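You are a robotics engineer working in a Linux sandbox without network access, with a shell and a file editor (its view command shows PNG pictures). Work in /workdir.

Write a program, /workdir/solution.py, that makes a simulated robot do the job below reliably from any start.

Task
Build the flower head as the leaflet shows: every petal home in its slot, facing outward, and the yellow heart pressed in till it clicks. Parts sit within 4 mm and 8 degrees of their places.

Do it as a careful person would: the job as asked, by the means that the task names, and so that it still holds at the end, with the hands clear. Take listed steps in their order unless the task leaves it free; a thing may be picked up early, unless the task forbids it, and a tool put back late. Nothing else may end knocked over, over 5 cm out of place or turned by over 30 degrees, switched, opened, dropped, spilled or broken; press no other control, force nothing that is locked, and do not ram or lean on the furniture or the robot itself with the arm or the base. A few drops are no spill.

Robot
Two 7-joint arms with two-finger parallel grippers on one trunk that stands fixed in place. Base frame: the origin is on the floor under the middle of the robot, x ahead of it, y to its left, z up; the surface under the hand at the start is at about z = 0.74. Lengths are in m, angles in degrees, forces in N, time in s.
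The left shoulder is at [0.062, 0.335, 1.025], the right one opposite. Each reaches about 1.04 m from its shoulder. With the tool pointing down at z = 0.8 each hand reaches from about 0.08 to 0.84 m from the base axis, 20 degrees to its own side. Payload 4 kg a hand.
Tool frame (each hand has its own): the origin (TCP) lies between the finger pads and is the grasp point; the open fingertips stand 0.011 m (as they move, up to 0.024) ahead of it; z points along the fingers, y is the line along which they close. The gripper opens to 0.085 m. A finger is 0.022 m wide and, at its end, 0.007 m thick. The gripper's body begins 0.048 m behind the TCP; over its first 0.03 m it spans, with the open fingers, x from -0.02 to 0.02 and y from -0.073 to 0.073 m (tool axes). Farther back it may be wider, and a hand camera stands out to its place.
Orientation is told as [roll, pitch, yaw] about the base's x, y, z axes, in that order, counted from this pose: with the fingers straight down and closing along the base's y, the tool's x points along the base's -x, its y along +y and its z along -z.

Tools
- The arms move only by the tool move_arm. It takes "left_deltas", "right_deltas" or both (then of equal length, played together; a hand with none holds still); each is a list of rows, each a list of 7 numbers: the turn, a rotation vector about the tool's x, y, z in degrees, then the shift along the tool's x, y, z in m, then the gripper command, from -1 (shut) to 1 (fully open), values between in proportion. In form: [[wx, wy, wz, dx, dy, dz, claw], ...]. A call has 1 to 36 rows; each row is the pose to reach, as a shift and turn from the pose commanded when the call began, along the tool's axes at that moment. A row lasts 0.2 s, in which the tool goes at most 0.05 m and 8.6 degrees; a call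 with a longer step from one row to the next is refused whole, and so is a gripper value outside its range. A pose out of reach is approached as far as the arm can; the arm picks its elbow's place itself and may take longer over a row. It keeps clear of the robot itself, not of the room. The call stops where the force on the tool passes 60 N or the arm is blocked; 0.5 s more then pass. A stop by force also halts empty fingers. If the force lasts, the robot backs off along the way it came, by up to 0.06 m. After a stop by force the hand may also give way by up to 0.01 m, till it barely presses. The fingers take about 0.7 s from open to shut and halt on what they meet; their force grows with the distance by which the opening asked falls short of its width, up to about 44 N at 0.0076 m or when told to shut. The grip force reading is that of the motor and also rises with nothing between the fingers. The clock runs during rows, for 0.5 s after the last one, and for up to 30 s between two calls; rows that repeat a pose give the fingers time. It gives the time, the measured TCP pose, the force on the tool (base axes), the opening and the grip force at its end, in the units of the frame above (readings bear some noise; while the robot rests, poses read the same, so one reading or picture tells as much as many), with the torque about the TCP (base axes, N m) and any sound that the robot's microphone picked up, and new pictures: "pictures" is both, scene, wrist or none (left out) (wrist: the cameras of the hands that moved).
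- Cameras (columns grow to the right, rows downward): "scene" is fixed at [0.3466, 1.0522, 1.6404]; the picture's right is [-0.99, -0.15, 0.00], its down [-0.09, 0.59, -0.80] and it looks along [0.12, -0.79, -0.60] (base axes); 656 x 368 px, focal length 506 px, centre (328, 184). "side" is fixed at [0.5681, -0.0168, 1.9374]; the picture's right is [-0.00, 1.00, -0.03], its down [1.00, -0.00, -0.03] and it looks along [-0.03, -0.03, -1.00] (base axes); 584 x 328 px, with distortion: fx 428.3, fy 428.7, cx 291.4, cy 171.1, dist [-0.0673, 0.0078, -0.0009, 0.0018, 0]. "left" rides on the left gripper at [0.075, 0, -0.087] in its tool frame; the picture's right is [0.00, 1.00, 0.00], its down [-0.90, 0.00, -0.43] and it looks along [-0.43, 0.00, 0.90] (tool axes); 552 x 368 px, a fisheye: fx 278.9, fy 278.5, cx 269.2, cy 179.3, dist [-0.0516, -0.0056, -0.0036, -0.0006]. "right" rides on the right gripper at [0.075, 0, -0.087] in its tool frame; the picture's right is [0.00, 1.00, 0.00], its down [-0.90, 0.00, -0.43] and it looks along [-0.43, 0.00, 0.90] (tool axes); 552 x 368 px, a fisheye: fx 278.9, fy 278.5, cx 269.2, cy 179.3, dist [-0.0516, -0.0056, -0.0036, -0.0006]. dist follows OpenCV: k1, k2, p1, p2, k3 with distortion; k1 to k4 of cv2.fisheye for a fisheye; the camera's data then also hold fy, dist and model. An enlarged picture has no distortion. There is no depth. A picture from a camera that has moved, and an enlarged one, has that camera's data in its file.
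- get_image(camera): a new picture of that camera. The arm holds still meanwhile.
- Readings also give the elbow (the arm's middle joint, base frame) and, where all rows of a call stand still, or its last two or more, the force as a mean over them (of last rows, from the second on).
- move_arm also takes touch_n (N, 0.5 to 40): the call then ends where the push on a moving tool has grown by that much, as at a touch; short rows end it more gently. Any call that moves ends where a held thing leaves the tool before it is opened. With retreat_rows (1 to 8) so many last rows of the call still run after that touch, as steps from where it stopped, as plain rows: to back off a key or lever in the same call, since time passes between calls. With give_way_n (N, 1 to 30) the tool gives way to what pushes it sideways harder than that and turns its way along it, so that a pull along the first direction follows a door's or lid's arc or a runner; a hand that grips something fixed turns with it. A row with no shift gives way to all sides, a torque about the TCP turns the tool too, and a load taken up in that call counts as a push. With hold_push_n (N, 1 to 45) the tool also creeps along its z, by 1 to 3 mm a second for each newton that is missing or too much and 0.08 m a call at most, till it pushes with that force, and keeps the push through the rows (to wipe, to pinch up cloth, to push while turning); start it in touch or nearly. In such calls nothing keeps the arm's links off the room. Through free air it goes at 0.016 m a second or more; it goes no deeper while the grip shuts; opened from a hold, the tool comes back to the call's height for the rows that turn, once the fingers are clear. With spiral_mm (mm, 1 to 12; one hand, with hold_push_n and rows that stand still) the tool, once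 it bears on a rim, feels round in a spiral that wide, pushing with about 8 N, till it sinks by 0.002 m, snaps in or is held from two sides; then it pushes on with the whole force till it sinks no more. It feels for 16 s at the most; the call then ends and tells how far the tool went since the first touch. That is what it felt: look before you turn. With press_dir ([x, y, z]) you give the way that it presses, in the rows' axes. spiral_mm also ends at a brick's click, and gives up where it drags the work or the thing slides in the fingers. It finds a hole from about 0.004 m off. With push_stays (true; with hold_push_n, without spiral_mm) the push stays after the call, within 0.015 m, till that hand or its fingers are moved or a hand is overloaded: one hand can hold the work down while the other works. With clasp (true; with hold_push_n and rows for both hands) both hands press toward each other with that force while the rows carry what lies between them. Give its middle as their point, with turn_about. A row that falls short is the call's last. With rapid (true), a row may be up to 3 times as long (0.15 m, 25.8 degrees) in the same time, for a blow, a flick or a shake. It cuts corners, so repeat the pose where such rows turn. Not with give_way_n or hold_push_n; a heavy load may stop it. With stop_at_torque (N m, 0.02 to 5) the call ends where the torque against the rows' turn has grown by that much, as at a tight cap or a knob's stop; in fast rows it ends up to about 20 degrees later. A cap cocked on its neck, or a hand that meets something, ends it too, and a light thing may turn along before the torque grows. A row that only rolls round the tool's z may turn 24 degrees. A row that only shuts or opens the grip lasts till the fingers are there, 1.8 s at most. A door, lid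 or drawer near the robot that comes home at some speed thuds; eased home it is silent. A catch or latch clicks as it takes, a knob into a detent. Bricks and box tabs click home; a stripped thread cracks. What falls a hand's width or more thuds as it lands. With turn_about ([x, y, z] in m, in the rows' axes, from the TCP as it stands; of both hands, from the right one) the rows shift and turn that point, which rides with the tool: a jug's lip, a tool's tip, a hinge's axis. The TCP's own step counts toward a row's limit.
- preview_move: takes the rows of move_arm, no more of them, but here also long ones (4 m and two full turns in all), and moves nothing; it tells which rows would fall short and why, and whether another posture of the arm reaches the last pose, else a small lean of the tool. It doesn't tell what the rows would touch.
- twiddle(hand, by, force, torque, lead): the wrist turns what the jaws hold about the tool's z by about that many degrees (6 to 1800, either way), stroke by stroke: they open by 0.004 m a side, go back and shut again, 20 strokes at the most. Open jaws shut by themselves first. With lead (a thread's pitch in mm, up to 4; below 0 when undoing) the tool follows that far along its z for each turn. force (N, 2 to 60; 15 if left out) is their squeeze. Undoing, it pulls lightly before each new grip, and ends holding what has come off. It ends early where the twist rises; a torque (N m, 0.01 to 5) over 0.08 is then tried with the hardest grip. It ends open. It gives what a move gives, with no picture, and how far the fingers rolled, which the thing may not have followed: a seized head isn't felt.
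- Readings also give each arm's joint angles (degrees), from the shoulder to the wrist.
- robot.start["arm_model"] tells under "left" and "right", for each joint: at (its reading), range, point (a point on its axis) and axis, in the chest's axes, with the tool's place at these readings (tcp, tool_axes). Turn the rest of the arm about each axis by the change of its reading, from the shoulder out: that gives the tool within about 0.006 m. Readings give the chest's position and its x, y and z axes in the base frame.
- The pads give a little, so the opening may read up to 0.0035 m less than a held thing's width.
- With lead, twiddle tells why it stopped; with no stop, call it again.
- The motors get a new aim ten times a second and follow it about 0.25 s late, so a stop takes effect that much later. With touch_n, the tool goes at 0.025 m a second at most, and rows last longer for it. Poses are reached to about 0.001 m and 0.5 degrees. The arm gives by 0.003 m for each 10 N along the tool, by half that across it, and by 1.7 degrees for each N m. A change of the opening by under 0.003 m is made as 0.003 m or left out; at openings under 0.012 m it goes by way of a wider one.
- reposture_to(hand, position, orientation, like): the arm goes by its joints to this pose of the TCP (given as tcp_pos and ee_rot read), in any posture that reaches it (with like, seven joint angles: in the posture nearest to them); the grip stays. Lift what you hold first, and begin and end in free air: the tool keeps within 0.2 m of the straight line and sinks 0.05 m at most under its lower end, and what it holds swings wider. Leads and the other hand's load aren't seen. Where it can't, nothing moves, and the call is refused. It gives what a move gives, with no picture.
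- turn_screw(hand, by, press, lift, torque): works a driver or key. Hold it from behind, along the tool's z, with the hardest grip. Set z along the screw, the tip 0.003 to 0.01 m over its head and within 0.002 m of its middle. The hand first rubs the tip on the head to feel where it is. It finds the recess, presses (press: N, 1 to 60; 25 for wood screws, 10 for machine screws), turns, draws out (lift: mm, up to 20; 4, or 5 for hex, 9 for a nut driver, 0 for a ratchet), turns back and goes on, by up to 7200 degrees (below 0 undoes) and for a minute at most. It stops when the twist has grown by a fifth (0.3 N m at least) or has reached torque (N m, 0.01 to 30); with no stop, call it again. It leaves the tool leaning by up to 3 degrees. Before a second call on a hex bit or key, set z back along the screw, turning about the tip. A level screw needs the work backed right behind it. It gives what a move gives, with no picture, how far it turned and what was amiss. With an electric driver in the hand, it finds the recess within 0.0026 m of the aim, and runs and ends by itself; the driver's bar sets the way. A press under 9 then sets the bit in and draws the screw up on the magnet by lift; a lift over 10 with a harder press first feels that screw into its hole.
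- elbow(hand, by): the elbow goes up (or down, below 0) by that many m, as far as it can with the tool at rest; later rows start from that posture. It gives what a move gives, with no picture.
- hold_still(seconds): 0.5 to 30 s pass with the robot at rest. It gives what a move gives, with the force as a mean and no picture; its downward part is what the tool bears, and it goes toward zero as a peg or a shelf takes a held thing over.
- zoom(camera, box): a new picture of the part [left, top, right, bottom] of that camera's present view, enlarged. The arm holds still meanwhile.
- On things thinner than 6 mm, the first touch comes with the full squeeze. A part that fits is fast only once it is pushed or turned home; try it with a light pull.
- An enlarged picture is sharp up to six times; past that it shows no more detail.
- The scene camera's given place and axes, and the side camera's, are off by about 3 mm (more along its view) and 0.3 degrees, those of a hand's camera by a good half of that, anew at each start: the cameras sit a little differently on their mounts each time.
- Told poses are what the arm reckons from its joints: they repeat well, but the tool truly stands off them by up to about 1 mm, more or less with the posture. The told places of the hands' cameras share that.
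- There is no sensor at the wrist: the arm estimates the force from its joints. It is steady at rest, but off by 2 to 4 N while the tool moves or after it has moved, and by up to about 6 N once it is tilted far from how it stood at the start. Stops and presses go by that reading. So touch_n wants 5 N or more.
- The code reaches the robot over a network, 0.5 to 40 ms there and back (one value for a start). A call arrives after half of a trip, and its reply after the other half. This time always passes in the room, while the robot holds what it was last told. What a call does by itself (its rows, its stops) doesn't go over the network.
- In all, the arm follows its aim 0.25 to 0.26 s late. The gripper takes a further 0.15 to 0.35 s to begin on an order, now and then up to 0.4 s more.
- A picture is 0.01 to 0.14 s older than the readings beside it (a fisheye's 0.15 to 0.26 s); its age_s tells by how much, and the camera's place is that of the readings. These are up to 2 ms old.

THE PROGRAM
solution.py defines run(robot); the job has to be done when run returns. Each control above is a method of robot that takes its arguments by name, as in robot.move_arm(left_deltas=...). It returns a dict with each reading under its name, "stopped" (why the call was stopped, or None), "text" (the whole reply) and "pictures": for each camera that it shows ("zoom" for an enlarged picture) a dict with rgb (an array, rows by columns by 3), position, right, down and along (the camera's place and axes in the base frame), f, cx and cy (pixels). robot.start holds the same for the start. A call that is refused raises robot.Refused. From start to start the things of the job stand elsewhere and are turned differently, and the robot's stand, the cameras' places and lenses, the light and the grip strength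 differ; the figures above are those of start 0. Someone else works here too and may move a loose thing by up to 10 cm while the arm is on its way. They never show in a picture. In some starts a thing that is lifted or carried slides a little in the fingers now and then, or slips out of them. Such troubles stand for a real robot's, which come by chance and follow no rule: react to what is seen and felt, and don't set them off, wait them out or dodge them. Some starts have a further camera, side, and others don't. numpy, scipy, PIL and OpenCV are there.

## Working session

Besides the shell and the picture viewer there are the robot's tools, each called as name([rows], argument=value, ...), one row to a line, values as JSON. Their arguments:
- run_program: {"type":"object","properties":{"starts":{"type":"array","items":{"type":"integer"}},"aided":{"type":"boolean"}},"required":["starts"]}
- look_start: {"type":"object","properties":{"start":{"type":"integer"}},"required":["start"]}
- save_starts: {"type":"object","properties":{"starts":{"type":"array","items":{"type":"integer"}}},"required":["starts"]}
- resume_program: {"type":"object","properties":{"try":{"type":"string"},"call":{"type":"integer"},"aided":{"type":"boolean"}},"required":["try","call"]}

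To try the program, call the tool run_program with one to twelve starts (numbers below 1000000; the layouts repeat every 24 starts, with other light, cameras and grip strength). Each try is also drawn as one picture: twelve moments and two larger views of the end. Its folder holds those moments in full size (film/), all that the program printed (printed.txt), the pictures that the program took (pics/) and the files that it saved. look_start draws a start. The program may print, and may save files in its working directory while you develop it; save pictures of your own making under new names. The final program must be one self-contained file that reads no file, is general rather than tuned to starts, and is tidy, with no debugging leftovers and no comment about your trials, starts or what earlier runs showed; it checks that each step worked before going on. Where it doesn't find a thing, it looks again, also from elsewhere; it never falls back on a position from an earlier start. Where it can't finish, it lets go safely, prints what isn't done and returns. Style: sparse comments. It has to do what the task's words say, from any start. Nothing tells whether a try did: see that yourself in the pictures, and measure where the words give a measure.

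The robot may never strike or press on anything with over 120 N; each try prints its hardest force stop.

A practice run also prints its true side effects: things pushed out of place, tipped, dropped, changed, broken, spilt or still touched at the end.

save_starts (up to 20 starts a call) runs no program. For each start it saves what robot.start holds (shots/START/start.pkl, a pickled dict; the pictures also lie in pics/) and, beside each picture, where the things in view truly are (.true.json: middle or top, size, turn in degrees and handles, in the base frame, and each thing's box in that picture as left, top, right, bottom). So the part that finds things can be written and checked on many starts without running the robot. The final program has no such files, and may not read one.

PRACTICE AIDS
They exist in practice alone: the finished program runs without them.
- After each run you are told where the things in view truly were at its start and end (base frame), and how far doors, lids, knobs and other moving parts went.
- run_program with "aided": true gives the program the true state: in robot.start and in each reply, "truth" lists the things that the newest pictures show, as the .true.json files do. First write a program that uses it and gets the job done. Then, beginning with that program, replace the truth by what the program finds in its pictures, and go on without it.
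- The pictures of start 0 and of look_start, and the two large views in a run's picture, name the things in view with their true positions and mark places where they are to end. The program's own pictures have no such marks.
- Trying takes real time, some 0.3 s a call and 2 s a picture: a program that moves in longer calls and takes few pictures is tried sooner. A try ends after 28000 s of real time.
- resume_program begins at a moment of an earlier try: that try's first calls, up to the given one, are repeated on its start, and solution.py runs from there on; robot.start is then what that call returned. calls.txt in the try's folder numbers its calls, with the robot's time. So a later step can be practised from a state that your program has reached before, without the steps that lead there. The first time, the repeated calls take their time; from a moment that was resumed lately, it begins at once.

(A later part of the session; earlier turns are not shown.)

```bash
cd /workdir && ls && wc -l src/*.py && cat src/a_shapes.py src/b_vision.py
```

```text
__pycache__
big_tri.npy
cal0.npy
core.py
dev.py
fitheart.py
fithub.py
fithub2.py
fitpet.py
fitpet2.py
grip0.py
kin0.py
lib0.py
med_tri.npy
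model_big.pkl
model_med.pkl
model_sm.pkl
mont.py
pics
runs
shots
showsurvey.py
sm_tri.npy
solution.py
src
start0
t1.py
t2.py
t3.py
t4.py
t5.py
tr.py
tri.py
v
vis0.py
  278 src/a_shapes.py
  246 src/b_vision.py
  366 src/c_world.py
  147 src/d_arms.py
  270 src/e_plans.py
 1307 total
"""Builds the flower head: large, medium and small petals into the hub, then the heart."""
from copy import copy
from dataclasses import dataclass
from functools import cache, cached_property
from itertools import product

import cv2
import numpy as np
from numpy.linalg import inv, norm
from scipy.ndimage import distance_transform_edt, gaussian_filter1d, uniform_filter
from scipy.spatial import cKDTree
from scipy.spatial.transform import Rotation

MM = 0.001
UP = np.array([0.0, 0.0, 1.0])
TABLE_Z, BOARD_Z = 0.74, 0.749
HUB, LARGE, MEDIUM, SMALL, HEART = -1, 0, 1, 2, 3
NAMES = ("large petal", "medium petal", "small petal", "heart")

# Per kind of part: number of seats, their radius, height over the hub's foot and first bearing.
RINGS = ((7, 0.058, 0.0755, 0), (6, 0.041, 0.0815, 30), (5, 0.024, 0.0875, 0), (1, 0, 0.0875, 0))

# A petal's origin is its shoulder; z runs up the block, x toward the blade. In tenths of a mm.
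BLADE_OUTLINES = (
    """69,-38,82 105,-55,108 138,-93,136 168,-134,161 193,-176,185 216,-220,209 238,-263,231
    259,-307,254 280,-350,276 304,-378,297 344,-395,320 385,-413,340 426,-431,353 467,-449,358
    493,-432,355 521,-416,354 551,-400,353 579,-382,353 606,-364,353 625,-347,353 643,-329,353
    661,-294,352 677,-258,347 700,-240,344 722,-222,341 741,-201,335 754,-184,330 766,-150,320
    763,-124,313 762,-105,310 767,-76,307 792,-41,310 797,-21,313 802,-2,317 793,34,323
    780,53,326 768,71,328 763,108,330 768,145,328 756,181,325 729,213,323 705,233,322
    680,254,323 664,290,331 646,325,344 628,344,351 609,362,357 583,379,362 557,396,367
    529,412,368 500,428,370 471,447,372 437,433,365 403,418,353 371,404,337 339,391,319
    308,378,299 283,346,277 255,293,248 229,239,219 201,186,191 171,136,163 140,93,136
    106,54,108 69,36,81""",
    """44,-33,124 81,-53,167 102,-84,201 120,-117,232 138,-155,263 154,-194,295 169,-234,327
    183,-274,358 199,-312,390 230,-332,424 268,-351,459 309,-373,491 351,-395,513 394,-373,519
    437,-351,529 482,-323,539 498,-308,543 515,-293,547 533,-262,549 549,-229,547 582,-204,552
    600,-186,551 619,-164,549 630,-133,540 627,-101,530 632,-68,527 642,-53,531 653,-37,537
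    660,-19,541 664,-1,546 656,32,550 633,64,548 628,97,549 632,130,550 626,147,547 619,164,543
    594,193,535 572,210,530 550,228,524 535,260,530 518,290,539 501,306,543 484,322,545
    455,340,545 429,356,544 393,374,537 354,394,531 311,372,501 270,351,467 232,332,429
    202,312,394 183,267,355 166,220,317 148,174,279 128,128,242 105,87,204 83,53,169 58,35,133""",
    """65,-50,164 80,-75,201 92,-104,236 102,-135,273 110,-169,313 116,-204,355 122,-238,397
    139,-253,436 161,-267,480 184,-283,520 211,-301,557 257,-278,581 302,-254,609 334,-227,629
    349,-204,635 363,-178,638 393,-155,653 415,-129,658 424,-106,653 425,-59,638 444,-28,658
    450,-3,669 444,23,670 428,48,662 424,72,661 426,99,663 417,124,654 395,149,636 365,173,615
    341,218,623 326,233,623 310,247,621 277,266,609 246,281,593 216,298,576 189,281,535
    165,265,490 143,251,445 125,237,403 120,207,364 114,176,326 107,144,288 97,113,250 84,80,209
    67,50,167""",
)
BLADE_RIBS = ("30,0,60 210,0,162 397,0,245 593,0,300 800,0,315",
              "30,0,110 173,0,250 324,0,368 486,0,469 662,0,545",
              "30,0,90 117,0,232 216,0,387 326,0,533 448,0,668")
LYING_PITCH = (31, 47, 64, 80.6)


# ---------------------------------------------------------------- geometry

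def shift(x=0.0, y=0.0, z=0.0):
    pose = np.eye(4)
    pose[:3, 3] = x, y, z
    return pose


def turn(axes, *degrees):
    pose = np.eye(4)
    pose[:3, :3] = Rotation.from_euler(axes, [degrees], degrees=True).as_matrix()[0]
    return pose


def apply(pose, points):
    return np.asarray(points) @ pose[:3, :3].T + pose[:3, 3]


def moved(pose, offset, twist=(0, 0, 0)):
    """The pose shifted, and turned about its own origin, along the base's axes."""
    out = pose.copy()
    out[:3, 3] += offset
    out[:3, :3] = Rotation.from_rotvec(twist).as_matrix() @ pose[:3, :3]
    return out


def difference(start, end):
    """Shift and rotation vector from one pose to another, along the base's axes."""
    twist = Rotation.from_matrix(end[:3, :3] @ start[:3, :3].T).as_rotvec()
    return np.r_[end[:3, 3] - start[:3, 3], twist]


def apart(a, b):
    delta = difference(a, b)
    return norm(delta[:3]), np.degrees(norm(delta[3:]))


def unit(vectors):
    return vectors / np.maximum(norm(vectors, axis=-1, keepdims=True), 1e-12)


def grid(*axes):
    return np.stack(np.meshgrid(*axes, indexing="ij"), -1)


def thin(points, cell):
    keys = np.round(points / cell).astype(np.int64) @ [1, 1 << 16, 1 << 32]
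    return points[np.unique(keys, return_index=True)[1]]


def skin(mesh, spacing):
    """Points spread over a surface that is given as rows of vertices."""
    for axis in (0, 1):
        mesh = np.moveaxis(mesh, axis, 0)
        strips = [np.linspace(a, b, int(norm(b - a, axis=1).max() / spacing) + 2)
                  for a, b in zip(mesh, mesh[1:])]
        mesh = np.moveaxis(np.concatenate(strips), 0, axis)
    return thin(mesh.reshape(-1, 3), spacing)


def circle(radius, z, count=24):
    angle = np.arange(count) * 2 * np.pi / count
    return np.c_[radius * np.cos(angle), radius * np.sin(angle), np.full(count, z)]


def rectangle(half_x, half_y, z):
    return np.array([[1, 1, 1], [-1, 1, 1], [-1, -1, 1], [1, -1, 1]]) * [half_x, half_y, z]


def seat(kind, index):
    count, radius, height, bearing = RINGS[kind]
    return turn("z", bearing + 360 * index / count) @ shift(radius, 0, height)


class Shape:
    """Convex cells for drawing, edges for fitting and a point cloud for clearance checks."""

    def __init__(self, kind, spacing=2.5 * MM):
        self.kind, self.spacing = kind, spacing
        self.cells = []
        self.edges = np.zeros((0, 5, 3))  # two ends, two face normals, the way into the body
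        self.edge_colours = np.zeros(0, str)
        self.cloud = np.zeros((0, 3))

    def add_edges(self, colour, *columns):
        rows = np.stack(np.broadcast_arrays(*columns), -2).reshape(-1, 5, 3)
        self.edges = np.concatenate([self.edges, rows])
        self.edge_colours = np.r_[self.edge_colours, [colour] * len(rows)]

    def add_solid(self, rings, colour, sharp=True):
        rings = np.array(rings) * MM
        ahead = np.roll(rings, -1, 1)
        self.cells.append((colour, rings.reshape(-1, 3)))
        closed = np.concatenate([rings[:1] * [0, 0, 1], rings, rings[-1:] * [0, 0, 1]])
        closed = np.concatenate([closed, closed[:, :1]], 1)
        self.cloud = np.r_[self.cloud, skin(closed, self.spacing)]
        if sharp:
            sides = unit(np.cross(ahead[:-1] - rings[:-1], rings[1:] - rings[:-1]))
            cap = np.broadcast_to(UP, rings[:1].shape)
            below, above = np.concatenate([-cap, sides]), np.concatenate([sides, cap])
            behind = np.roll(sides, 1, 1)
            self.add_edges(colour, rings, ahead, below, above, -below - above)
            self.add_edges(colour, rings[:-1], rings[1:], sides, behind, -sides - behind)

    def add_opening(self, place, outline):
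        outline = apply(place, outline * MM)
        ahead = np.roll(outline, -1, 0)
        self.add_edges("green", outline, ahead, UP, -UP, np.cross(ahead - outline, UP))


def table_of(text):
    return np.array([row.split(",") for row in text.split()], float) * 0.1 * MM


def petal_shape(kind):
    shape = Shape(kind)
    half = 7 - kind
    shape.add_solid([rectangle(3.1, 6.4, 0), rectangle(3.1, 6.4, 19.9)], "petal")
    shape.add_solid([rectangle(1.3, half - 1.3, -16), rectangle(2.5, half, -13),
                     rectangle(2.5, half, 0)], "petal")
    outline, rib = table_of(BLADE_OUTLINES[kind]), table_of(BLADE_RIBS[kind])
    outline = np.r_[[rib[0] - [0, 3 * MM, 0]], outline, [rib[0] + [0, 3 * MM, 0]]]
    axis = unit(rib[-1] - rib[0])
    spine = np.stack([np.interp(outline @ axis, rib @ axis, column) for column in rib.T], 1)
    halfway = spine + (outline - spine) * [0.33, 0.5, 0.33]
    mesh = np.stack([spine, halfway, outline])
    for row, i in product(range(2), range(len(outline) - 1)):
        shape.cells.append(("petal", mesh[row:row + 2, i:i + 2].reshape(4, 3)))
    rim, inward = outline[1:-1], (halfway - outline)[1:-1]
    shape.add_edges("petal", rim[:-1], rim[1:], UP, -UP, inward[:-1] + inward[1:])
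    blade = skin(mesh, shape.spacing)
    shape.cloud = np.r_[shape.cloud, blade]
    shape.middle = blade.mean(0)
    inside = thin(shape.cloud[shape.cloud[:, 2] > 0], 9 * MM)
    around = rim + 5 * MM * unit(rim - shape.middle)
    shape.probes = [("petal", inside, 1.0), ("petal", thin(around[4:-4], 6 * MM), -0.7)]
    return shape


def heart_shape():
    """The origin is the shoulder between pin and neck; z runs toward the head."""
    shape = Shape(HEART)
    shape.add_solid([circle(4.2, -13.8), circle(4.9, -11.8), circle(4.9, 0)], "green")
    shape.add_solid([circle(7.9, 0), circle(7.9, 22)], "green")
    stem = thin(shape.cloud, 6 * MM)
    shape.add_solid([circle(18, 22), circle(19.3, 34)], "yellow")
    shape.add_solid([circle(19.3, 33), circle(20.5, 42), circle(21, 51)], "yellow", sharp=False)
    shape.middle = np.array([0, 0, 35 * MM])
    head = np.concatenate([circle(12, z, 8) for z in (25, 35, 45)]) * MM
    shape.probes = [("yellow", head, 0.6), ("green", stem * [0.5, 0.5, 1], 0.4)]
    return shape


def hub_shape():
    shape = Shape(HUB, 4 * MM)
    for radius, low, high in ((67, 0, 75.5), (49, 75.5, 81.5), (32, 81.5, 87.5)):
        shape.add_solid([circle(radius, low), circle(radius, high)], "green", sharp=False)
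    for kind in (LARGE, MEDIUM, SMALL):
        for index in range(RINGS[kind][0]):
            shape.add_opening(seat(kind, index), rectangle(3.8, 8.3 - kind, 0))
    shape.add_opening(seat(HEART, 0), circle(6.15, 0, 12))
    shape.middle = np.array([0, 0, RINGS[MEDIUM][2]])
    return shape


SHAPES = [petal_shape(LARGE), petal_shape(MEDIUM), petal_shape(SMALL), heart_shape(), hub_shape()]


@dataclass(eq=False)
class Thing:
    kind: int
    pose: np.ndarray
    sunk: bool = False  # its tang or pin is hidden in a slot

    @property
    def shape(self):
        return SHAPES[self.kind]

    @property
    def middle(self):
        return apply(self.pose, self.shape.middle)

    @property
    def cloud(self):
        return apply(self.pose, self.shape.cloud)


@cache
def gripper_boxes(opening):
    """Centres, half sizes and axes of boxes round the gripper, in the tool frame."""
    pad = opening / MM / 2
    lean = np.arcsin((pad - 5.7) / 57.5)
    joint = np.array([pad + 7.5, 57.5 * np.cos(lean) - 77.5])
    tip, crank = joint[1] + 44.5, np.radians(40.1) - lean
    knuckle = np.array([30.6 + 31.5 * np.cos(crank) + 3.7 * np.sin(crank),
                        -83.5 + 31.5 * np.sin(crank) - 3.7 * np.cos(crank)])
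    bars = [((pad + 3.75, tip), (pad + 3.75, tip - 38), 3.75, 11),
            ((pad + 7, tip - 19), (pad + 7, joint[1] - 6), 6.5, 8),
            (joint + [0, 5], (13.2, -77.5), 6, 19.5), (joint + [0, -1], joint + [23, -7], 7, 13.5),
            (joint + [18, -2], knuckle, 6, 13.5), (knuckle + [5, 0], (30.6, -83.5), 7, 13)]
    boxes = []
    for (a, b, thick, wide), side in product(bars, (1, -1)):
        a, b = np.multiply(a, [side, 1]), np.multiply(b, [side, 1])
        y, z = unit(b - a)
        boxes.append((np.r_[0, (a + b) / 2], (wide, thick, norm(b - a) / 2),
                      [[1, 0, 0], [0, z, y], [0, -y, z]]))
    level = np.eye(3)
    boxes += [((0, 0, -80), (30, 42, 15), level), ((0, 0, -120), (38, 38, 25), level),
              ((81.4, 0, -100.5), (16, 16, 15), turn("y", -25.4)[:3, :3]),
              ((55, 0, -112), (20, 8, 5), level), ((-45, 0, -102), (12, 16, 14), level),
              ((12, 0, -160), (58, 46, 15), level), ((0, 0, -250), (46, 46, 105), level)]
    centres, halves, axes = (np.array(column, float) for column in zip(*boxes))
    return centres * MM, halves * MM, axes


@cache
def box_points(opening, steps):
    centres, halves, axes = gripper_boxes(opening)
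    lattice = grid(*[np.linspace(-1, 1, steps)] * 3).reshape(-1, 3)
    return centres[:, None] + (lattice * halves[:, None]) @ axes.transpose(0, 2, 1)


# ---------------------------------------------------------------- pictures

class View:
    """A picture with its camera, its colour maps and the robot's own parts that it shows."""

    def __init__(self, picture, mount, grippers=(), links=()):
        self.picture, self.mount = picture, mount
        self.grippers, self.links = grippers, links
        self.size = picture["rgb"].shape[:2]
        self.focal = np.array([picture["f"], picture.get("fy", picture["f"])])
        self.centre = np.array([picture["cx"], picture["cy"]]) - 0.5
        self.fisheye = picture.get("model") == "fisheye"
        self.told = shift(*picture["position"])
        u, _, vt = np.linalg.svd(np.c_[picture["right"], picture["down"], picture["along"]])
        self.told[:3, :3] = u @ vt
        self.drawn = {}

    @property
    def camera(self):
        return self.told @ self.mount

    @property
    def eye(self):
        return self.camera[:3, 3]

    def project(self, points):
        camera = self.camera
        local = (points - camera[:3, 3]) @ camera[:3, :3]
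        flat, depth = local[..., :2], local[..., 2:]
        if not self.fisheye:
            return np.clip(flat / np.maximum(depth, 1e-4) * self.focal + self.centre, -9e3, 9e3)
        radius = np.maximum(norm(flat, axis=-1, keepdims=True), 1e-9)
        angle = np.arctan2(radius, depth)
        bend = np.polyval([*self.picture["dist"][::-1], 1], np.minimum(angle, 1.2) ** 2)
        return flat * (angle * bend / radius) * self.focal + self.centre

    def scale(self, point):
        """Pixels to the metre at that point."""
        return self.focal[0] / norm(point - self.eye)

    def sees(self, point):
        return bool(sample(self.clear, self.project(point)))

    @cached_property
    def colours(self):
        red, green, blue = cv2.split(self.picture["rgb"].astype(np.float32))
        return {"petal": (red + blue) / 2 - green, "pale": (green + blue) / 2,
                "green": green - (red + blue) / 2, "yellow": 0.55 * green - blue}

    @cached_property
    def masks(self):
        smooth = cv2.GaussianBlur(self.picture["rgb"].astype(np.float32), (0, 0), 0.7)
        red, green, blue = cv2.split(smooth + 8)
        warm, cool = np.log(red / green), np.log(blue / green)
        masks = {"petal": (warm + 0.8 * cool > 0.22) & (warm > 0.15) & (red > 60),
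                 "green": (warm < -0.3) & (cool < -0.15) & (green > 40),
                 "yellow": (cool + 1.5 * np.abs(warm) < -0.38) & (np.abs(warm) < 0.3),
                 "wood": (np.abs(warm - 0.22) < 0.17) & (np.abs(cool + 0.42) < 0.27) & (red > 90),
                 "grey": (np.abs(warm) < 0.16) & (np.abs(cool) < 0.2) & (green > 75)}
        return {name: mask.astype(np.uint8) for name, mask in masks.items()}

    @cached_property
    def clear(self):
        """Where the picture shows the room and not the robot or the lens's border."""
        hidden = np.zeros(self.size, np.uint8)
        camera = self.camera
        for tool, opening in self.grippers:
            for box in apply(tool, box_points(opening, 3)):
                box = box[(box - camera[:3, 3]) @ camera[:3, 2] > 12 * MM]
                if len(box) > 2:
                    fill(hidden, self.project(box))
        for point in self.links:
            if (point - camera[:3, 3]) @ camera[:3, 2] > 0.03:
                fill(hidden, self.project(point + circle(0.05, 0, 8) @ camera[:3, :3].T))
        if self.fisheye:
            pixels = grid(*map(np.arange, self.size))[..., ::-1]
            hidden[norm((pixels - self.centre) / self.focal, axis=2) > 0.96] = 1
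        return 1 - cv2.dilate(hidden, np.ones((7, 7)), borderValue=1)

    def draw(self, thing, colour=None):
        """The mask of the thing, or of its cells of one colour."""
        key = thing.kind, thing.sunk, colour, thing.pose.tobytes(), self.mount.tobytes()
        if key not in self.drawn:
            if len(self.drawn) > 60:
                self.drawn.clear()
            cells = [cell for shade, cell in thing.shape.cells if colour in (None, shade)
                     and not (thing.sunk and cell[:, 2].max() <= 0)]
            pixels = self.project(apply(thing.pose, np.concatenate(cells)))
            mask, first = np.zeros(self.size, np.uint8), 0
            if (pixels.max(0) > 0).all() and (pixels.min(0) < self.size[::-1]).all():
                for cell in cells:
                    fill(mask, pixels[first:first + len(cell)])
                    first += len(cell)
            self.drawn[key] = mask
        return self.drawn[key]

    def cover(self, things):
        mask = np.zeros(self.size, np.uint8)
        for thing in things:
            mask |= self.draw(thing)
        return mask


def fill(mask, pixels):
    cv2.fillConvexPoly(mask, cv2.convexHull((pixels * 16).astype(np.int32)), 1, shift=4)


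def sample(image, pixels):
    column, row = np.moveaxis(np.rint(pixels).astype(int), -1, 0)
    inside = (row >= 0) & (row < image.shape[0]) & (column >= 0) & (column < image.shape[1])
    return image[row * inside, column * inside] * inside


def grow(mask, pixels):
    return cv2.dilate(mask, np.ones((2 * int(pixels) + 1,) * 2, np.uint8))


def find_edges(image, pixels, normals, reach):
    """How far along each normal the image falls most steeply; nan where it doesn't."""
    steps = np.arange(-reach - 3, reach + 3.01, 0.5)
    lines = (pixels[:, None] + steps[:, None] * normals[:, None]).astype(np.float32)
    values = cv2.remap(image, lines, None, cv2.INTER_LINEAR, borderMode=cv2.BORDER_REPLICATE)
    slope = -2 * gaussian_filter1d(values, 2, axis=1, order=1)
    before, here, after = slope[:, 5:-7], slope[:, 6:-6], slope[:, 7:-5]
    steps = steps[6:-6]
    merit = here * (here >= before) * (here > after) * np.exp(-0.7 * (steps / (reach + 1)) ** 2)
    best = np.arange(len(pixels)), merit.argmax(1)
    bend = np.minimum(before[best] - 2 * here[best] + after[best], -1e-6)
    offset = steps[best[1]] + np.clip(0.25 * (before[best] - after[best]) / bend, -0.5, 0.5)
    return np.where((merit[best] > 0) & (here[best] > 3), offset, np.nan)


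class Sight:
    """What one view can tell about one thing among others."""

    def __init__(self, view, thing, others):
        self.view = view
        self.scale = view.scale(thing.middle)
        low = thing.middle[2] < BOARD_Z + 0.06
        front = [o for o in others if o.kind >= thing.kind or (o.kind == HUB and low)]
        back = [o for o in others if HUB < o.kind < thing.kind < HEART]
        self.free = view.clear & (1 - grow(view.cover(front), 1 + self.scale * MM))
        self.behind = view.cover(back)

    def edges(self, thing, reach):
        """Outline points, their pixel gain for a shift, and the offset of the edge seen there."""
        view, shape, axes = self.view, thing.shape, thing.pose[:3, :3]
        a, b, face, other_face, inward = shape.edges.transpose(1, 0, 2)
        toward = apply(inv(thing.pose), view.eye) - a
        outline = (toward * face).sum(1) * (toward * other_face).sum(1) <= 0
        if thing.sunk:
            outline &= np.minimum(a[:, 2], b[:, 2]) >= 0
        counts = np.clip(norm(b - a, axis=1) / max(3 / self.scale, 1.5 * MM), 1, 12).astype(int)
        counts *= outline
        which = np.repeat(np.arange(len(a)), counts)
        share = (np.arange(len(which)) - (np.cumsum(counts) - counts)[which] + 0.5) / counts[which]
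        points = apply(thing.pose, a[which] + share[:, None] * (b - a)[which])
        pixels = view.project(points)
        gains = (view.project(points[:, None] + 1e-5 * np.eye(3)) - pixels[:, None]) / 1e-5
        along = unit(np.einsum("ni,nij->nj", (b - a)[which] @ axes.T, gains))
        normals = along[:, ::-1] * [1, -1]
        gains = np.einsum("nij,nj->ni", gains, normals)
        sign = -np.sign((gains * (inward[which] @ axes.T)).sum(1))[:, None]
        normals, gains = normals * sign, gains * sign
        outside = pixels + normals * (2 + 0.4 * MM * self.scale)
        keep = sample(self.free, outside) & sample(self.free, pixels - 2 * normals) > 0
        if thing.kind != HUB:
            keep &= sample(view.draw(thing), outside) == 0
        colours = np.where(sample(self.behind, outside), "pale", shape.edge_colours[which])
        offsets = np.full(len(points), np.nan)
        for colour in set(colours[keep]):
            chosen = keep & (colours == colour)
            offsets[chosen] = find_edges(view.colours[colour], pixels[chosen], normals[chosen],
                                         int(np.clip(reach * self.scale, 2, 45)))
        return points[keep], gains[keep], offsets[keep]


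@dataclass
class Match:
    support: float  # share of the outline that lies on an edge in the pictures
    count: int
    spread: np.ndarray  # covariance of shift and turn


def fit(thing, views, others, leeway, reaches, axes=np.eye(3), slop=0.7, mount=None):
    """Moves the thing till its outline lies on the edges in the views.

    leeway: how far it may be off along and about the axes (mm, degrees). reaches: the search
    width of each round (mm). slop: how far each camera may be off (mm). A mount that is given
    is corrected too."""
    sights = [Sight(view, thing, others) for view in views]
    sigma = np.r_[np.multiply(leeway[:3], MM), np.radians(leeway[3:]), [2 * MM] * 3, [0.003] * 3,
                  np.repeat(np.broadcast_to(slop, len(views)), 3) * MM]
    whiten = np.diag(1 / sigma)
    whiten[:6, :6] = whiten[:6, :6] @ np.kron(np.eye(2), axes.T)
    prior, start, drift = whiten.T @ whiten, thing.pose, np.zeros(len(sigma))
    for reach in np.multiply(reaches, MM):
        rows, offsets, blurs = [], [], []
        for n, sight in enumerate(sights):
            own = slice(12 + 3 * n, 15 + 3 * n)
            seen = Thing(thing.kind, moved(thing.pose, drift[own]), thing.sunk)
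            points, gains, offset = sight.edges(seen, reach)
            row = np.zeros((len(points), len(sigma)))
            row[:, :6] = np.c_[gains, np.cross(points - seen.pose[:3, 3], gains)]
            row[:, own] = gains
            if mount is not None:
                axes = sight.view.camera[:3, :3]
                row[:, 6:12] = -np.c_[gains @ axes, np.cross(points - sight.view.eye, gains) @ axes]
            rows.append(row)
            offsets.append(offset)
            blurs.append(np.full(len(points), 0.45 + 0.25 * MM * sight.scale))
        rows, offsets, blurs = map(np.concatenate, (rows, offsets, blurs))
        count, found = len(offsets), ~np.isnan(offsets)
        rows, offsets = rows[found] / blurs[found, None], offsets[found] / blurs[found]
        drift[:6] = difference(start, thing.pose)
        if mount is not None:
            drift[6:12] = difference(np.eye(4), mount)
        step = np.zeros(len(sigma))
        for slack in (4, 2, 1, 1):
            misses = offsets - rows @ step
            weights = 0.5 / (1 + (misses / max(1, slack * reach / (5 * MM))) ** 2)
            normal = rows.T @ (rows * weights[:, None]) + prior
            step = np.linalg.solve(normal, rows.T @ (weights * offsets) - prior @ drift)
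        drift += step
        thing.pose = moved(thing.pose, step[:3], step[3:6])
        if mount is not None:
            mount[:] = mount @ moved(np.eye(4), step[6:9], step[9:12])
    hits = np.sum(np.abs(offsets - rows @ step) < 1.3)
    return Match(hits / max(count, 12), count, inv(normal)[:6, :6])


def filled(thing, views, others):
    """The share of the thing's visible area that has its colour."""
    right = total = 0.0
    for view in views:
        free = Sight(view, thing, others).free
        weight = 1 / view.scale(thing.middle) ** 2
        for colour in {shade for shade, _ in thing.shape.cells}:
            area = cv2.erode(view.draw(thing, colour), np.ones((3, 3))) & free
            shown = view.masks[colour] if thing.kind < HEART else (
                view.masks["green"] | view.masks["yellow"])
            right += weight * cv2.countNonZero(area & shown)
            total += weight * cv2.countNonZero(area)
    return right / max(total, 1e-4)
```

```bash
cd /workdir && cat src/c_world.py
```

```text
# ---------------------------------------------------------------- finding things

BOARD_HALF = np.array([0.1825, 0.4425])
STAND_HEIGHT = 0.0165
STANDS = np.array([  # on the board, from its middle (mm): petals' stands, then the heart's
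    *product((-112, 1, 114), (324, 418)), (114, 230), *product((26, 126), (-179, -268, -357)),
    *product((-61,), (-191, -271, -351)), (-136, -231), (-136, -311), (-100, 204)]) * MM
LEAFLET_HALF_WIDTH, LEAFLET_LENGTH, LEAFLET_LEAN = 0.21, 0.308, 30
LEAFLET_DRAWINGS = (("green", 152, 210, 32), ("petal", 50, 205, 36), ("petal", -50, 205, 38),
                    ("petal", -151, 205, 38), ("petal", 151, 68, 35), ("petal", 26, 85, 48),
                    ("petal", -126, 72, 47))
AREA_X, AREA_Y = (0.17, 1.0), (-0.7, 0.7)


def agreement(views, images, points, least=1):
    """The mean of the images at these points, over the views that see them."""
    total, count = np.zeros((2, *points.shape[:-1]), np.float32)
    for view, image in zip(views, images):
        pixels = view.project(points)
        seen = sample(view.clear, pixels)
        total += seen * sample(image, pixels)
        count += seen
    return total / np.maximum(count, least)


def climb(score, start, steps, rounds=4):
    """Grid search round the best so far, with ever finer steps."""
    best = np.array(start, float)
    pattern = grid(*[np.arange(-2, 3)] * len(best)).reshape(-1, len(best))
    for n in range(rounds):
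        options = best + pattern * steps / 2 ** n
        scores = score(options)
        best = options[scores.argmax()]
    return best, scores.max()


def placed(options, points):
    """The points, for each option of x, y and bearing in degrees."""
    angle = np.radians(options[:, 2:])
    x, y, z = points.T
    return np.stack([options[:, :1] + x * np.cos(angle) - y * np.sin(angle),
                     options[:, 1:2] + x * np.sin(angle) + y * np.cos(angle), z + 0 * angle], -1)


def probe_score(views, probes, options):
    return sum(weight * agreement(views, [v.masks[colour] for v in views],
                                  placed(options, points)).mean(1)
               for colour, points, weight in probes)


def find_board(views):
    plane = grid(np.arange(*AREA_X, 0.005), np.arange(*AREA_Y, 0.005), [BOARD_Z])[:, :, 0]
    wood = agreement(views, [v.masks["wood"] - 0.5 * v.masks["grey"] for v in views], plane)
    share = uniform_filter(wood, tuple((BOARD_HALF / 0.0025).astype(int)), mode="constant")
    if share.max() < 0.3:
        return None
    probes = []
    for margin, weight in ((-6, 1), (-2, 1), (2, -1), (6, -1)):
        corners = rectangle(*(BOARD_HALF + margin * MM), BOARD_Z)
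        probes.append(("wood", np.linspace(corners, np.roll(corners, 1, 0), 30).reshape(-1, 3),
                       weight))
    start = [*plane.reshape(-1, 3)[share.argmax(), :2], 0]
    (x, y, bearing), _ = climb(lambda o: probe_score(views, probes, o), start, (0.005, 0.005, 2))
    return shift(x, y, BOARD_Z) @ turn("z", bearing)


def find_leaflet(views):
    """The frame of the sheet: y along its lower edge, z up its face."""
    sheet = shift(z=TABLE_Z) @ turn("y", LEAFLET_LEAN)
    probes, blank = [], []
    for colour, y, z, radius in LEAFLET_DRAWINGS:
        ring = [(circle(r, 0, 8)[:, ::-1] + [0, y, z]) * MM for r in (radius - 9, radius + 16)]
        probes.append((colour, apply(sheet, ring[0]), 1 / 7))
        blank.append(apply(sheet, ring[1]))
    probes.append(("grey", np.concatenate(blank), 1))
    options = grid(np.arange(0.56, 0.96, 0.02), np.arange(-0.4, 0.41, 0.02),
                   np.arange(-24, 25, 8)).reshape(-1, 3)
    starts = options[np.argsort(-probe_score(views, probes, options))[:3]]
    (x, y, bearing), score = max((climb(lambda o: probe_score(views, probes, o), start,
                                        (0.008, 0.008, 3), 3) for start in starts),
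                                 key=lambda found: found[1])
    return shift(x, y) @ turn("z", bearing) @ sheet if score > 1.3 else None


def resting(kind, attitude):
    """The part in that attitude with its lowest point at height 0 and its middle at x = y = 0."""
    shape = SHAPES[kind]
    x, y, _ = apply(attitude, shape.middle)
    return shift(-x, -y, -apply(attitude, shape.cloud)[:, 2].min()) @ attitude


def attitudes(kind, unusual):
    lying = LYING_PITCH[kind]
    if kind == HEART:
        return [turn("y", pitch) for pitch in ((30, 55, 105, 135, 180) if unusual else (0, lying))]
    if not unusual:
        return [turn("y", pitch) for pitch in (2.5, lying - 15, lying, lying + 20)]
    return [turn("XY", roll, pitch) for roll in (-70, -35, 0, 35, 70)
            for pitch in range(0, 360, 30 if abs(roll) < 50 else 60)]


def paleness(thing, views):
    ratios = []
    for view in views:
        area = cv2.erode(view.draw(thing), np.ones((3, 3))) & view.clear & view.masks["petal"]
        red, green, blue = view.picture["rgb"][area > 0].T.astype(float)
        ratios.append((green + blue) / (2 * red + 1))
    ratios = np.concatenate(ratios)
    return np.median(ratios) if len(ratios) else 0.0


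class World:
    """What is known of the table: fixed things, the hub, seated parts and loose parts."""

    def __init__(self):
        self.board = self.leaflet = self.hub = None
        self.seated, self.loose = {}, []
        self.clutter = np.zeros((0, 3))

    @property
    def things(self):
        return [self.hub, *self.seated.values(), *self.loose] if self.hub else []

    def others(self, thing):
        return [other for other in self.things if other is not thing]

    def seat_pose(self, kind, index):
        return self.hub.pose @ seat(kind, index)

    def free_seats(self, kind):
        return [index for index in range(RINGS[kind][0]) if (kind, index) not in self.seated]

    def on_board(self, points, margin=0.0):
        local = apply(inv(self.board), points)
        return (np.abs(local[..., :2]) < BOARD_HALF + margin).all(-1)

    def floor(self, points):
        return np.where(self.on_board(points, 2 * MM), BOARD_Z, TABLE_Z)

    def stand_places(self):
        return apply(self.board, np.c_[STANDS, np.full(len(STANDS), STAND_HEIGHT)])

    def fixed_cloud(self):
        stand = skin(np.array([rectangle(half, half * 0.66, z)[[0, 1, 2, 3, 0]] for half, z in (
            (0.016, 0), (0.016, STAND_HEIGHT), (0, STAND_HEIGHT))]), 3 * MM)
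        ring = skin(np.array([circle(radius, z) for radius, z in (
            (0.0145, 0), (0.0145, STAND_HEIGHT), (0, STAND_HEIGHT))]), 3 * MM)
        pieces = [(ring if n == len(STANDS) else stand) + [x, y, 0]
                  for n, (x, y) in enumerate(STANDS, 1)]
        corners = rectangle(*BOARD_HALF, 0)
        pieces.append(np.linspace(corners, np.roll(corners, 1, 0), 200).reshape(-1, 3))
        pieces = [apply(self.board, np.concatenate(pieces)), self.clutter]
        if self.leaflet is not None:
            half = LEAFLET_HALF_WIDTH + 0.012
            face = grid([-0.008], np.arange(-half, half + MM, 0.012),
                        np.linspace(0.01, LEAFLET_LENGTH + 0.012, 28)).reshape(-1, 3)
            face = apply(self.leaflet, face)
            sides = [face[rows] * [1, 1, share] + UP * TABLE_Z * (1 - share)
                     for rows in (slice(28), slice(-28, None)) for share in np.arange(0, 1, 0.06)]
            pieces += [face, *sides]
        return np.concatenate(pieces)

    def hide_leaflet(self, views):
        if self.leaflet is None:
            return
        face = grid([0], np.linspace(-1, 1, 9) * (LEAFLET_HALF_WIDTH - 0.01),
                    np.linspace(0.015, LEAFLET_LENGTH, 7))[0]
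        for view in views:
            mask, points = np.zeros(view.size, np.uint8), apply(self.leaflet, face)
            ahead = (points - view.eye) @ view.camera[:3, 2] > 0.02
            pixels = view.project(points)
            for i, j in product(range(8), range(6)):
                if ahead[i:i + 2, j:j + 2].all():
                    fill(mask, pixels[i:i + 2, j:j + 2].reshape(4, 2))
            view.clear &= 1 - mask

    def place_hub(self, pose):
        for thing in self.seated.values():
            thing.pose = pose @ inv(self.hub.pose) @ thing.pose
        self.hub.pose = pose

    def fit_hub(self, views, others=(), reaches=(4, 3, 2, 1, 1), mount=None):
        """Refines the hub's pose; False, with nothing changed, where it isn't there."""
        hub = Thing(HUB, self.hub.pose)
        match = fit(hub, views, [*self.seated.values(), *others], (5, 5, 0.3, 0.1, 0.1, 2),
                    reaches, mount=mount)
        if match.support < 0.5:
            return False
        self.place_hub(hub.pose)
        return True

    def find_hub(self, views):
        top = RINGS[SMALL][2] + BOARD_Z
        plane = grid(np.arange(*AREA_X, 0.003), np.arange(*AREA_Y, 0.003), [top])[:, :, 0]
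        green = agreement(views, [v.masks["green"] for v in views], plane, min(2, len(views)))
        green = cv2.GaussianBlur(green, (0, 0), 4 if self.seated else 12)
        probes = []
        for kind in (LARGE, MEDIUM, SMALL, HEART):
            free = [seat(kind, index) for index in self.free_seats(kind)]
            if free:
                rims = [apply(pose, circle(9.5 * MM, BOARD_Z, 4) @ turn("z", 45)[:3, :3])
                        for pose in free]
                slots = [apply(pose, [[0, y * MM, BOARD_Z] for y in (-4, 0, 4)]) for pose in free]
                probes += [("green", np.concatenate(slots), -1), ("green", np.concatenate(rims), 1),
                           ("petal", np.concatenate(slots), -1)]
        for (kind, index), thing in self.seated.items():
            probes += [(colour, apply(seat(kind, index), points[::3]) + UP * BOARD_Z, weight / 3)
                       for colour, points, weight in thing.shape.probes]
        probes = [(colour, np.concatenate([p for c, p, w in probes if (c, w) == (colour, weight)]),
                   weight * sum((c, w) == (colour, weight) for c, _, w in probes))
                  for colour, weight in dict.fromkeys((c, w) for c, _, w in probes)]
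        found = []
        for _ in range(3):
            seed = plane.reshape(-1, 3)[green.argmax()]
            green[norm(plane - seed, axis=2) < 0.03] = 0
            near = [view for view in views if view.sees(seed)]
            near = sorted(near, key=lambda view: -unit(view.eye - seed)[2])[:3]
            if not near:
                break
            steps = np.arange(-0.012, 0.0121, 0.004)
            options = grid(seed[0] + steps, seed[1] + steps, np.arange(0, 360, 4)).reshape(-1, 3)
            for start in options[np.argsort(-probe_score(near, probes, options))[:3]]:
                found.append(climb(lambda o: probe_score(near, probes, o), start,
                                   (0.002, 0.002, 2), 2))
        before = self.hub
        for (x, y, bearing), _ in sorted(found, key=lambda entry: -entry[1])[:3]:
            self.hub = self.hub or Thing(HUB, np.eye(4))
            was = self.hub.pose
            self.place_hub(shift(x, y, BOARD_Z) @ turn("z", bearing))
            if self.fit_hub([view for view in views if view.sees(self.hub.middle)]):
                return True
            self.place_hub(was)
        self.hub = before
        return False

    def evidence(self, views, colour, known):
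        """1 where the colour shows unexplained, 0.5 where a known thing may hide it."""
        images = []
        for view in views:
            hidden = grow(view.cover([t for t in known if t.kind != HUB]), 1)
            shown = view.masks[colour].astype(np.float32)
            shown[(view.draw(self.hub) > 0) & (shown == 0)] = 0.3
            images.append(np.where(hidden, np.float32(0.5), shown))
        return images

    def guesses(self, views, seed, kinds, known, unusual):
        """The likeliest poses of a part whose middle lies near the seed."""
        step = np.array([3, 3, 4]) * MM
        base = float(self.floor(seed))
        levels = [base] if seed[2] < BOARD_Z + 0.075 else np.arange(-0.045, 0, 0.012) + seed[2]
        low = np.r_[seed[:2] - 36 * step[:2], levels[0] - 2 * step[2]]
        space = low + grid(np.arange(73), np.arange(73), np.arange(40)) * step
        strides = np.array([73 * 40, 40, 1])
        colours = {colour for kind in kinds for colour, _, _ in SHAPES[kind].probes}
        fields = {colour: agreement(views, self.evidence(views, colour, known), space).ravel()
                  for colour in colours}
        nudges = grid(np.arange(-6, 7, 2), np.arange(-6, 7, 2), [0]).reshape(-1, 3)
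        bearings = np.c_[np.tile(seed[:2], (24, 1)), np.arange(24) * 15]
        found = []
        for kind, level in product(kinds, levels):
            for attitude in attitudes(kind, unusual):
                pose = shift(z=level) @ resting(kind, attitude)
                scores = 0
                for colour, points, weight in SHAPES[kind].probes:
                    cells = np.rint((placed(bearings, apply(pose, points)) - low) / step) @ strides
                    cells = cells.astype(int)[:, None] + (nudges @ strides)[:, None]
                    scores = scores + weight * fields[colour].take(cells, mode="clip").mean(2)
                best = scores.max(1)
                peaks = np.flatnonzero((best >= np.roll(best, 1)) & (best >= np.roll(best, -1)))
                for n in peaks[np.argsort(-best[peaks])[:2]]:
                    x, y = seed[:2] + (nudges[scores[n].argmax()] * step)[:2]
                    found.append((best[n], Thing(kind, shift(x, y) @ turn("z", 15 * n) @ pose)))
        return [thing for _, thing in sorted(found, key=lambda entry: -entry[0])]

    def in_stand(self, thing):
        gap = norm(self.stand_places() - thing.pose[:3, 3], axis=1).min()
        return thing.pose[2, 2] > 0.95 and gap < 0.012

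    def fit_part(self, thing, views, others, reaches, leeway=(10, 10, 6, 15, 15, 15)):
        """Refines a part's pose and tells how well the pictures bear it out, from 0 to 1."""
        thing.sunk = thing.sunk or self.in_stand(thing)
        match = fit(thing, views, others, leeway, reaches)
        if match.count < 20 or thing.cloud[:, 2].min() < TABLE_Z - 8 * MM:
            return 0.0
        return match.support * filled(thing, views, others) ** 2

    def identify(self, views, seed, kinds, known):
        views = sorted((view for view in views if view.sees(seed)),
                       key=lambda view: norm(view.eye - seed) / unit(view.eye - seed)[2] ** 2)[:4]
        near = [t for t in known if norm(t.middle - seed) < 0.25]
        best, best_score = None, 0.45
        for unusual in (False, True) if views else ():
            for thing in self.guesses(views, seed, kinds, near, unusual)[:8]:
                score = self.fit_part(thing, views, near, (9, 7, 5, 3, 2, 2))
                if score > best_score and thing.kind != HEART:
                    pale = paleness(thing, views)
                    score *= 1 - 0.4 * ((pale > 0.45) != (thing.kind == SMALL))
                if score > best_score:
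                    best, best_score = thing, score
                if best_score > 0.85:
                    return best
            if best_score > 0.7:
                break
        return best

    def find_parts(self, views):
        """Lists the loose parts anew, and keeps what else is coloured as clutter."""
        self.loose = []
        step = 0.005
        space = grid(np.arange(*AREA_X, step), np.arange(*AREA_Y, step),
                     np.arange(0.757, 0.93, 0.014))
        from_hub = norm(space[..., :2] - self.hub.pose[:2, 3], axis=-1)
        usable = (space[..., 2] < 0.82) | (from_hub < 0.15)
        pixels = [view.project(space[usable]) for view in views]
        seen = np.array([sample(view.clear, at) for view, at in zip(views, pixels)])
        for colour, kinds in (("yellow", [HEART]), ("petal", [LARGE, MEDIUM, SMALL])):
            tried = np.zeros(space.shape[:2], bool)
            for _ in range(40):
                images = self.evidence(views, colour, self.things)
                values = np.array([sample(image, at) for image, at in zip(images, pixels)]) * seen
                fresh = (values == 1).sum(0)
                field = np.zeros(usable.shape, np.float32)
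                field[usable] = fresh * (fresh >= 2) * (values.sum(0) >= 0.62 * seen.sum(0)) * (
                    ((values == 0) & seen).sum(0) <= 0.2 * seen.sum(0))
                depth = distance_transform_edt(field.max(2) > 0) * ~tried
                if depth.max() * step < 0.011:
                    break
                depth += cv2.GaussianBlur(depth, (0, 0), 2)
                i, j = np.unravel_index(np.argmax(depth * ~tried), depth.shape)
                column = field[max(i - 3, 0):i + 4, max(j - 3, 0):j + 4].sum((0, 1))
                seed = space[i, j, column.argmax()]
                tried |= norm(space[:, :, 0, :2] - seed[:2], axis=2) < 0.02
                thing = self.identify(views, seed, kinds, self.things)
                if thing:
                    self.loose.append(thing)
        for thing in list(self.loose):
            near = [view for view in views if view.sees(thing.middle)]
            if self.fit_part(thing, near, self.others(thing), (3, 2, 2)) < 0.4:
                self.loose.remove(thing)
        self.settle_board()
        self.find_clutter(views)

    def settle_board(self):
        """Standing petals show more exactly than the board's edges where the stands are."""
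        feet = np.array([t.pose[:3, 3] for t in self.loose if t.sunk and t.kind != HEART])
        if len(feet) < 4:
            return
        for _ in range(2):
            stands = self.stand_places()
            misses = feet - stands[norm(feet[:, None] - stands, axis=2).argmin(1)]
            arms = np.cross(UP, feet - misses - self.board[:3, 3])
            rows = np.c_[np.tile(np.eye(2), (len(feet), 1)), arms[:, :2].ravel()]
            x, y, angle = np.linalg.solve(rows.T @ rows + 0.01 * np.eye(3),
                                          rows.T @ misses[:, :2].ravel())
            self.board = moved(self.board, (x, y, 0), angle * UP)

    def find_clutter(self, views):
        space = grid(np.arange(AREA_X[0], 1.1, 0.01), np.arange(-0.85, 0.75, 0.01),
                     np.arange(0.775, 1.04, 0.012))
        images = [grow(view.masks["petal"] | view.masks["green"], 2)
                  & (1 - grow(view.cover(self.things), 5)) for view in views]
        solid = agreement(views, images, space, 3) > 0.85
        solid = np.maximum.accumulate(solid[..., ::-1], 2)[..., ::-1]
        self.clutter = space[solid]
```

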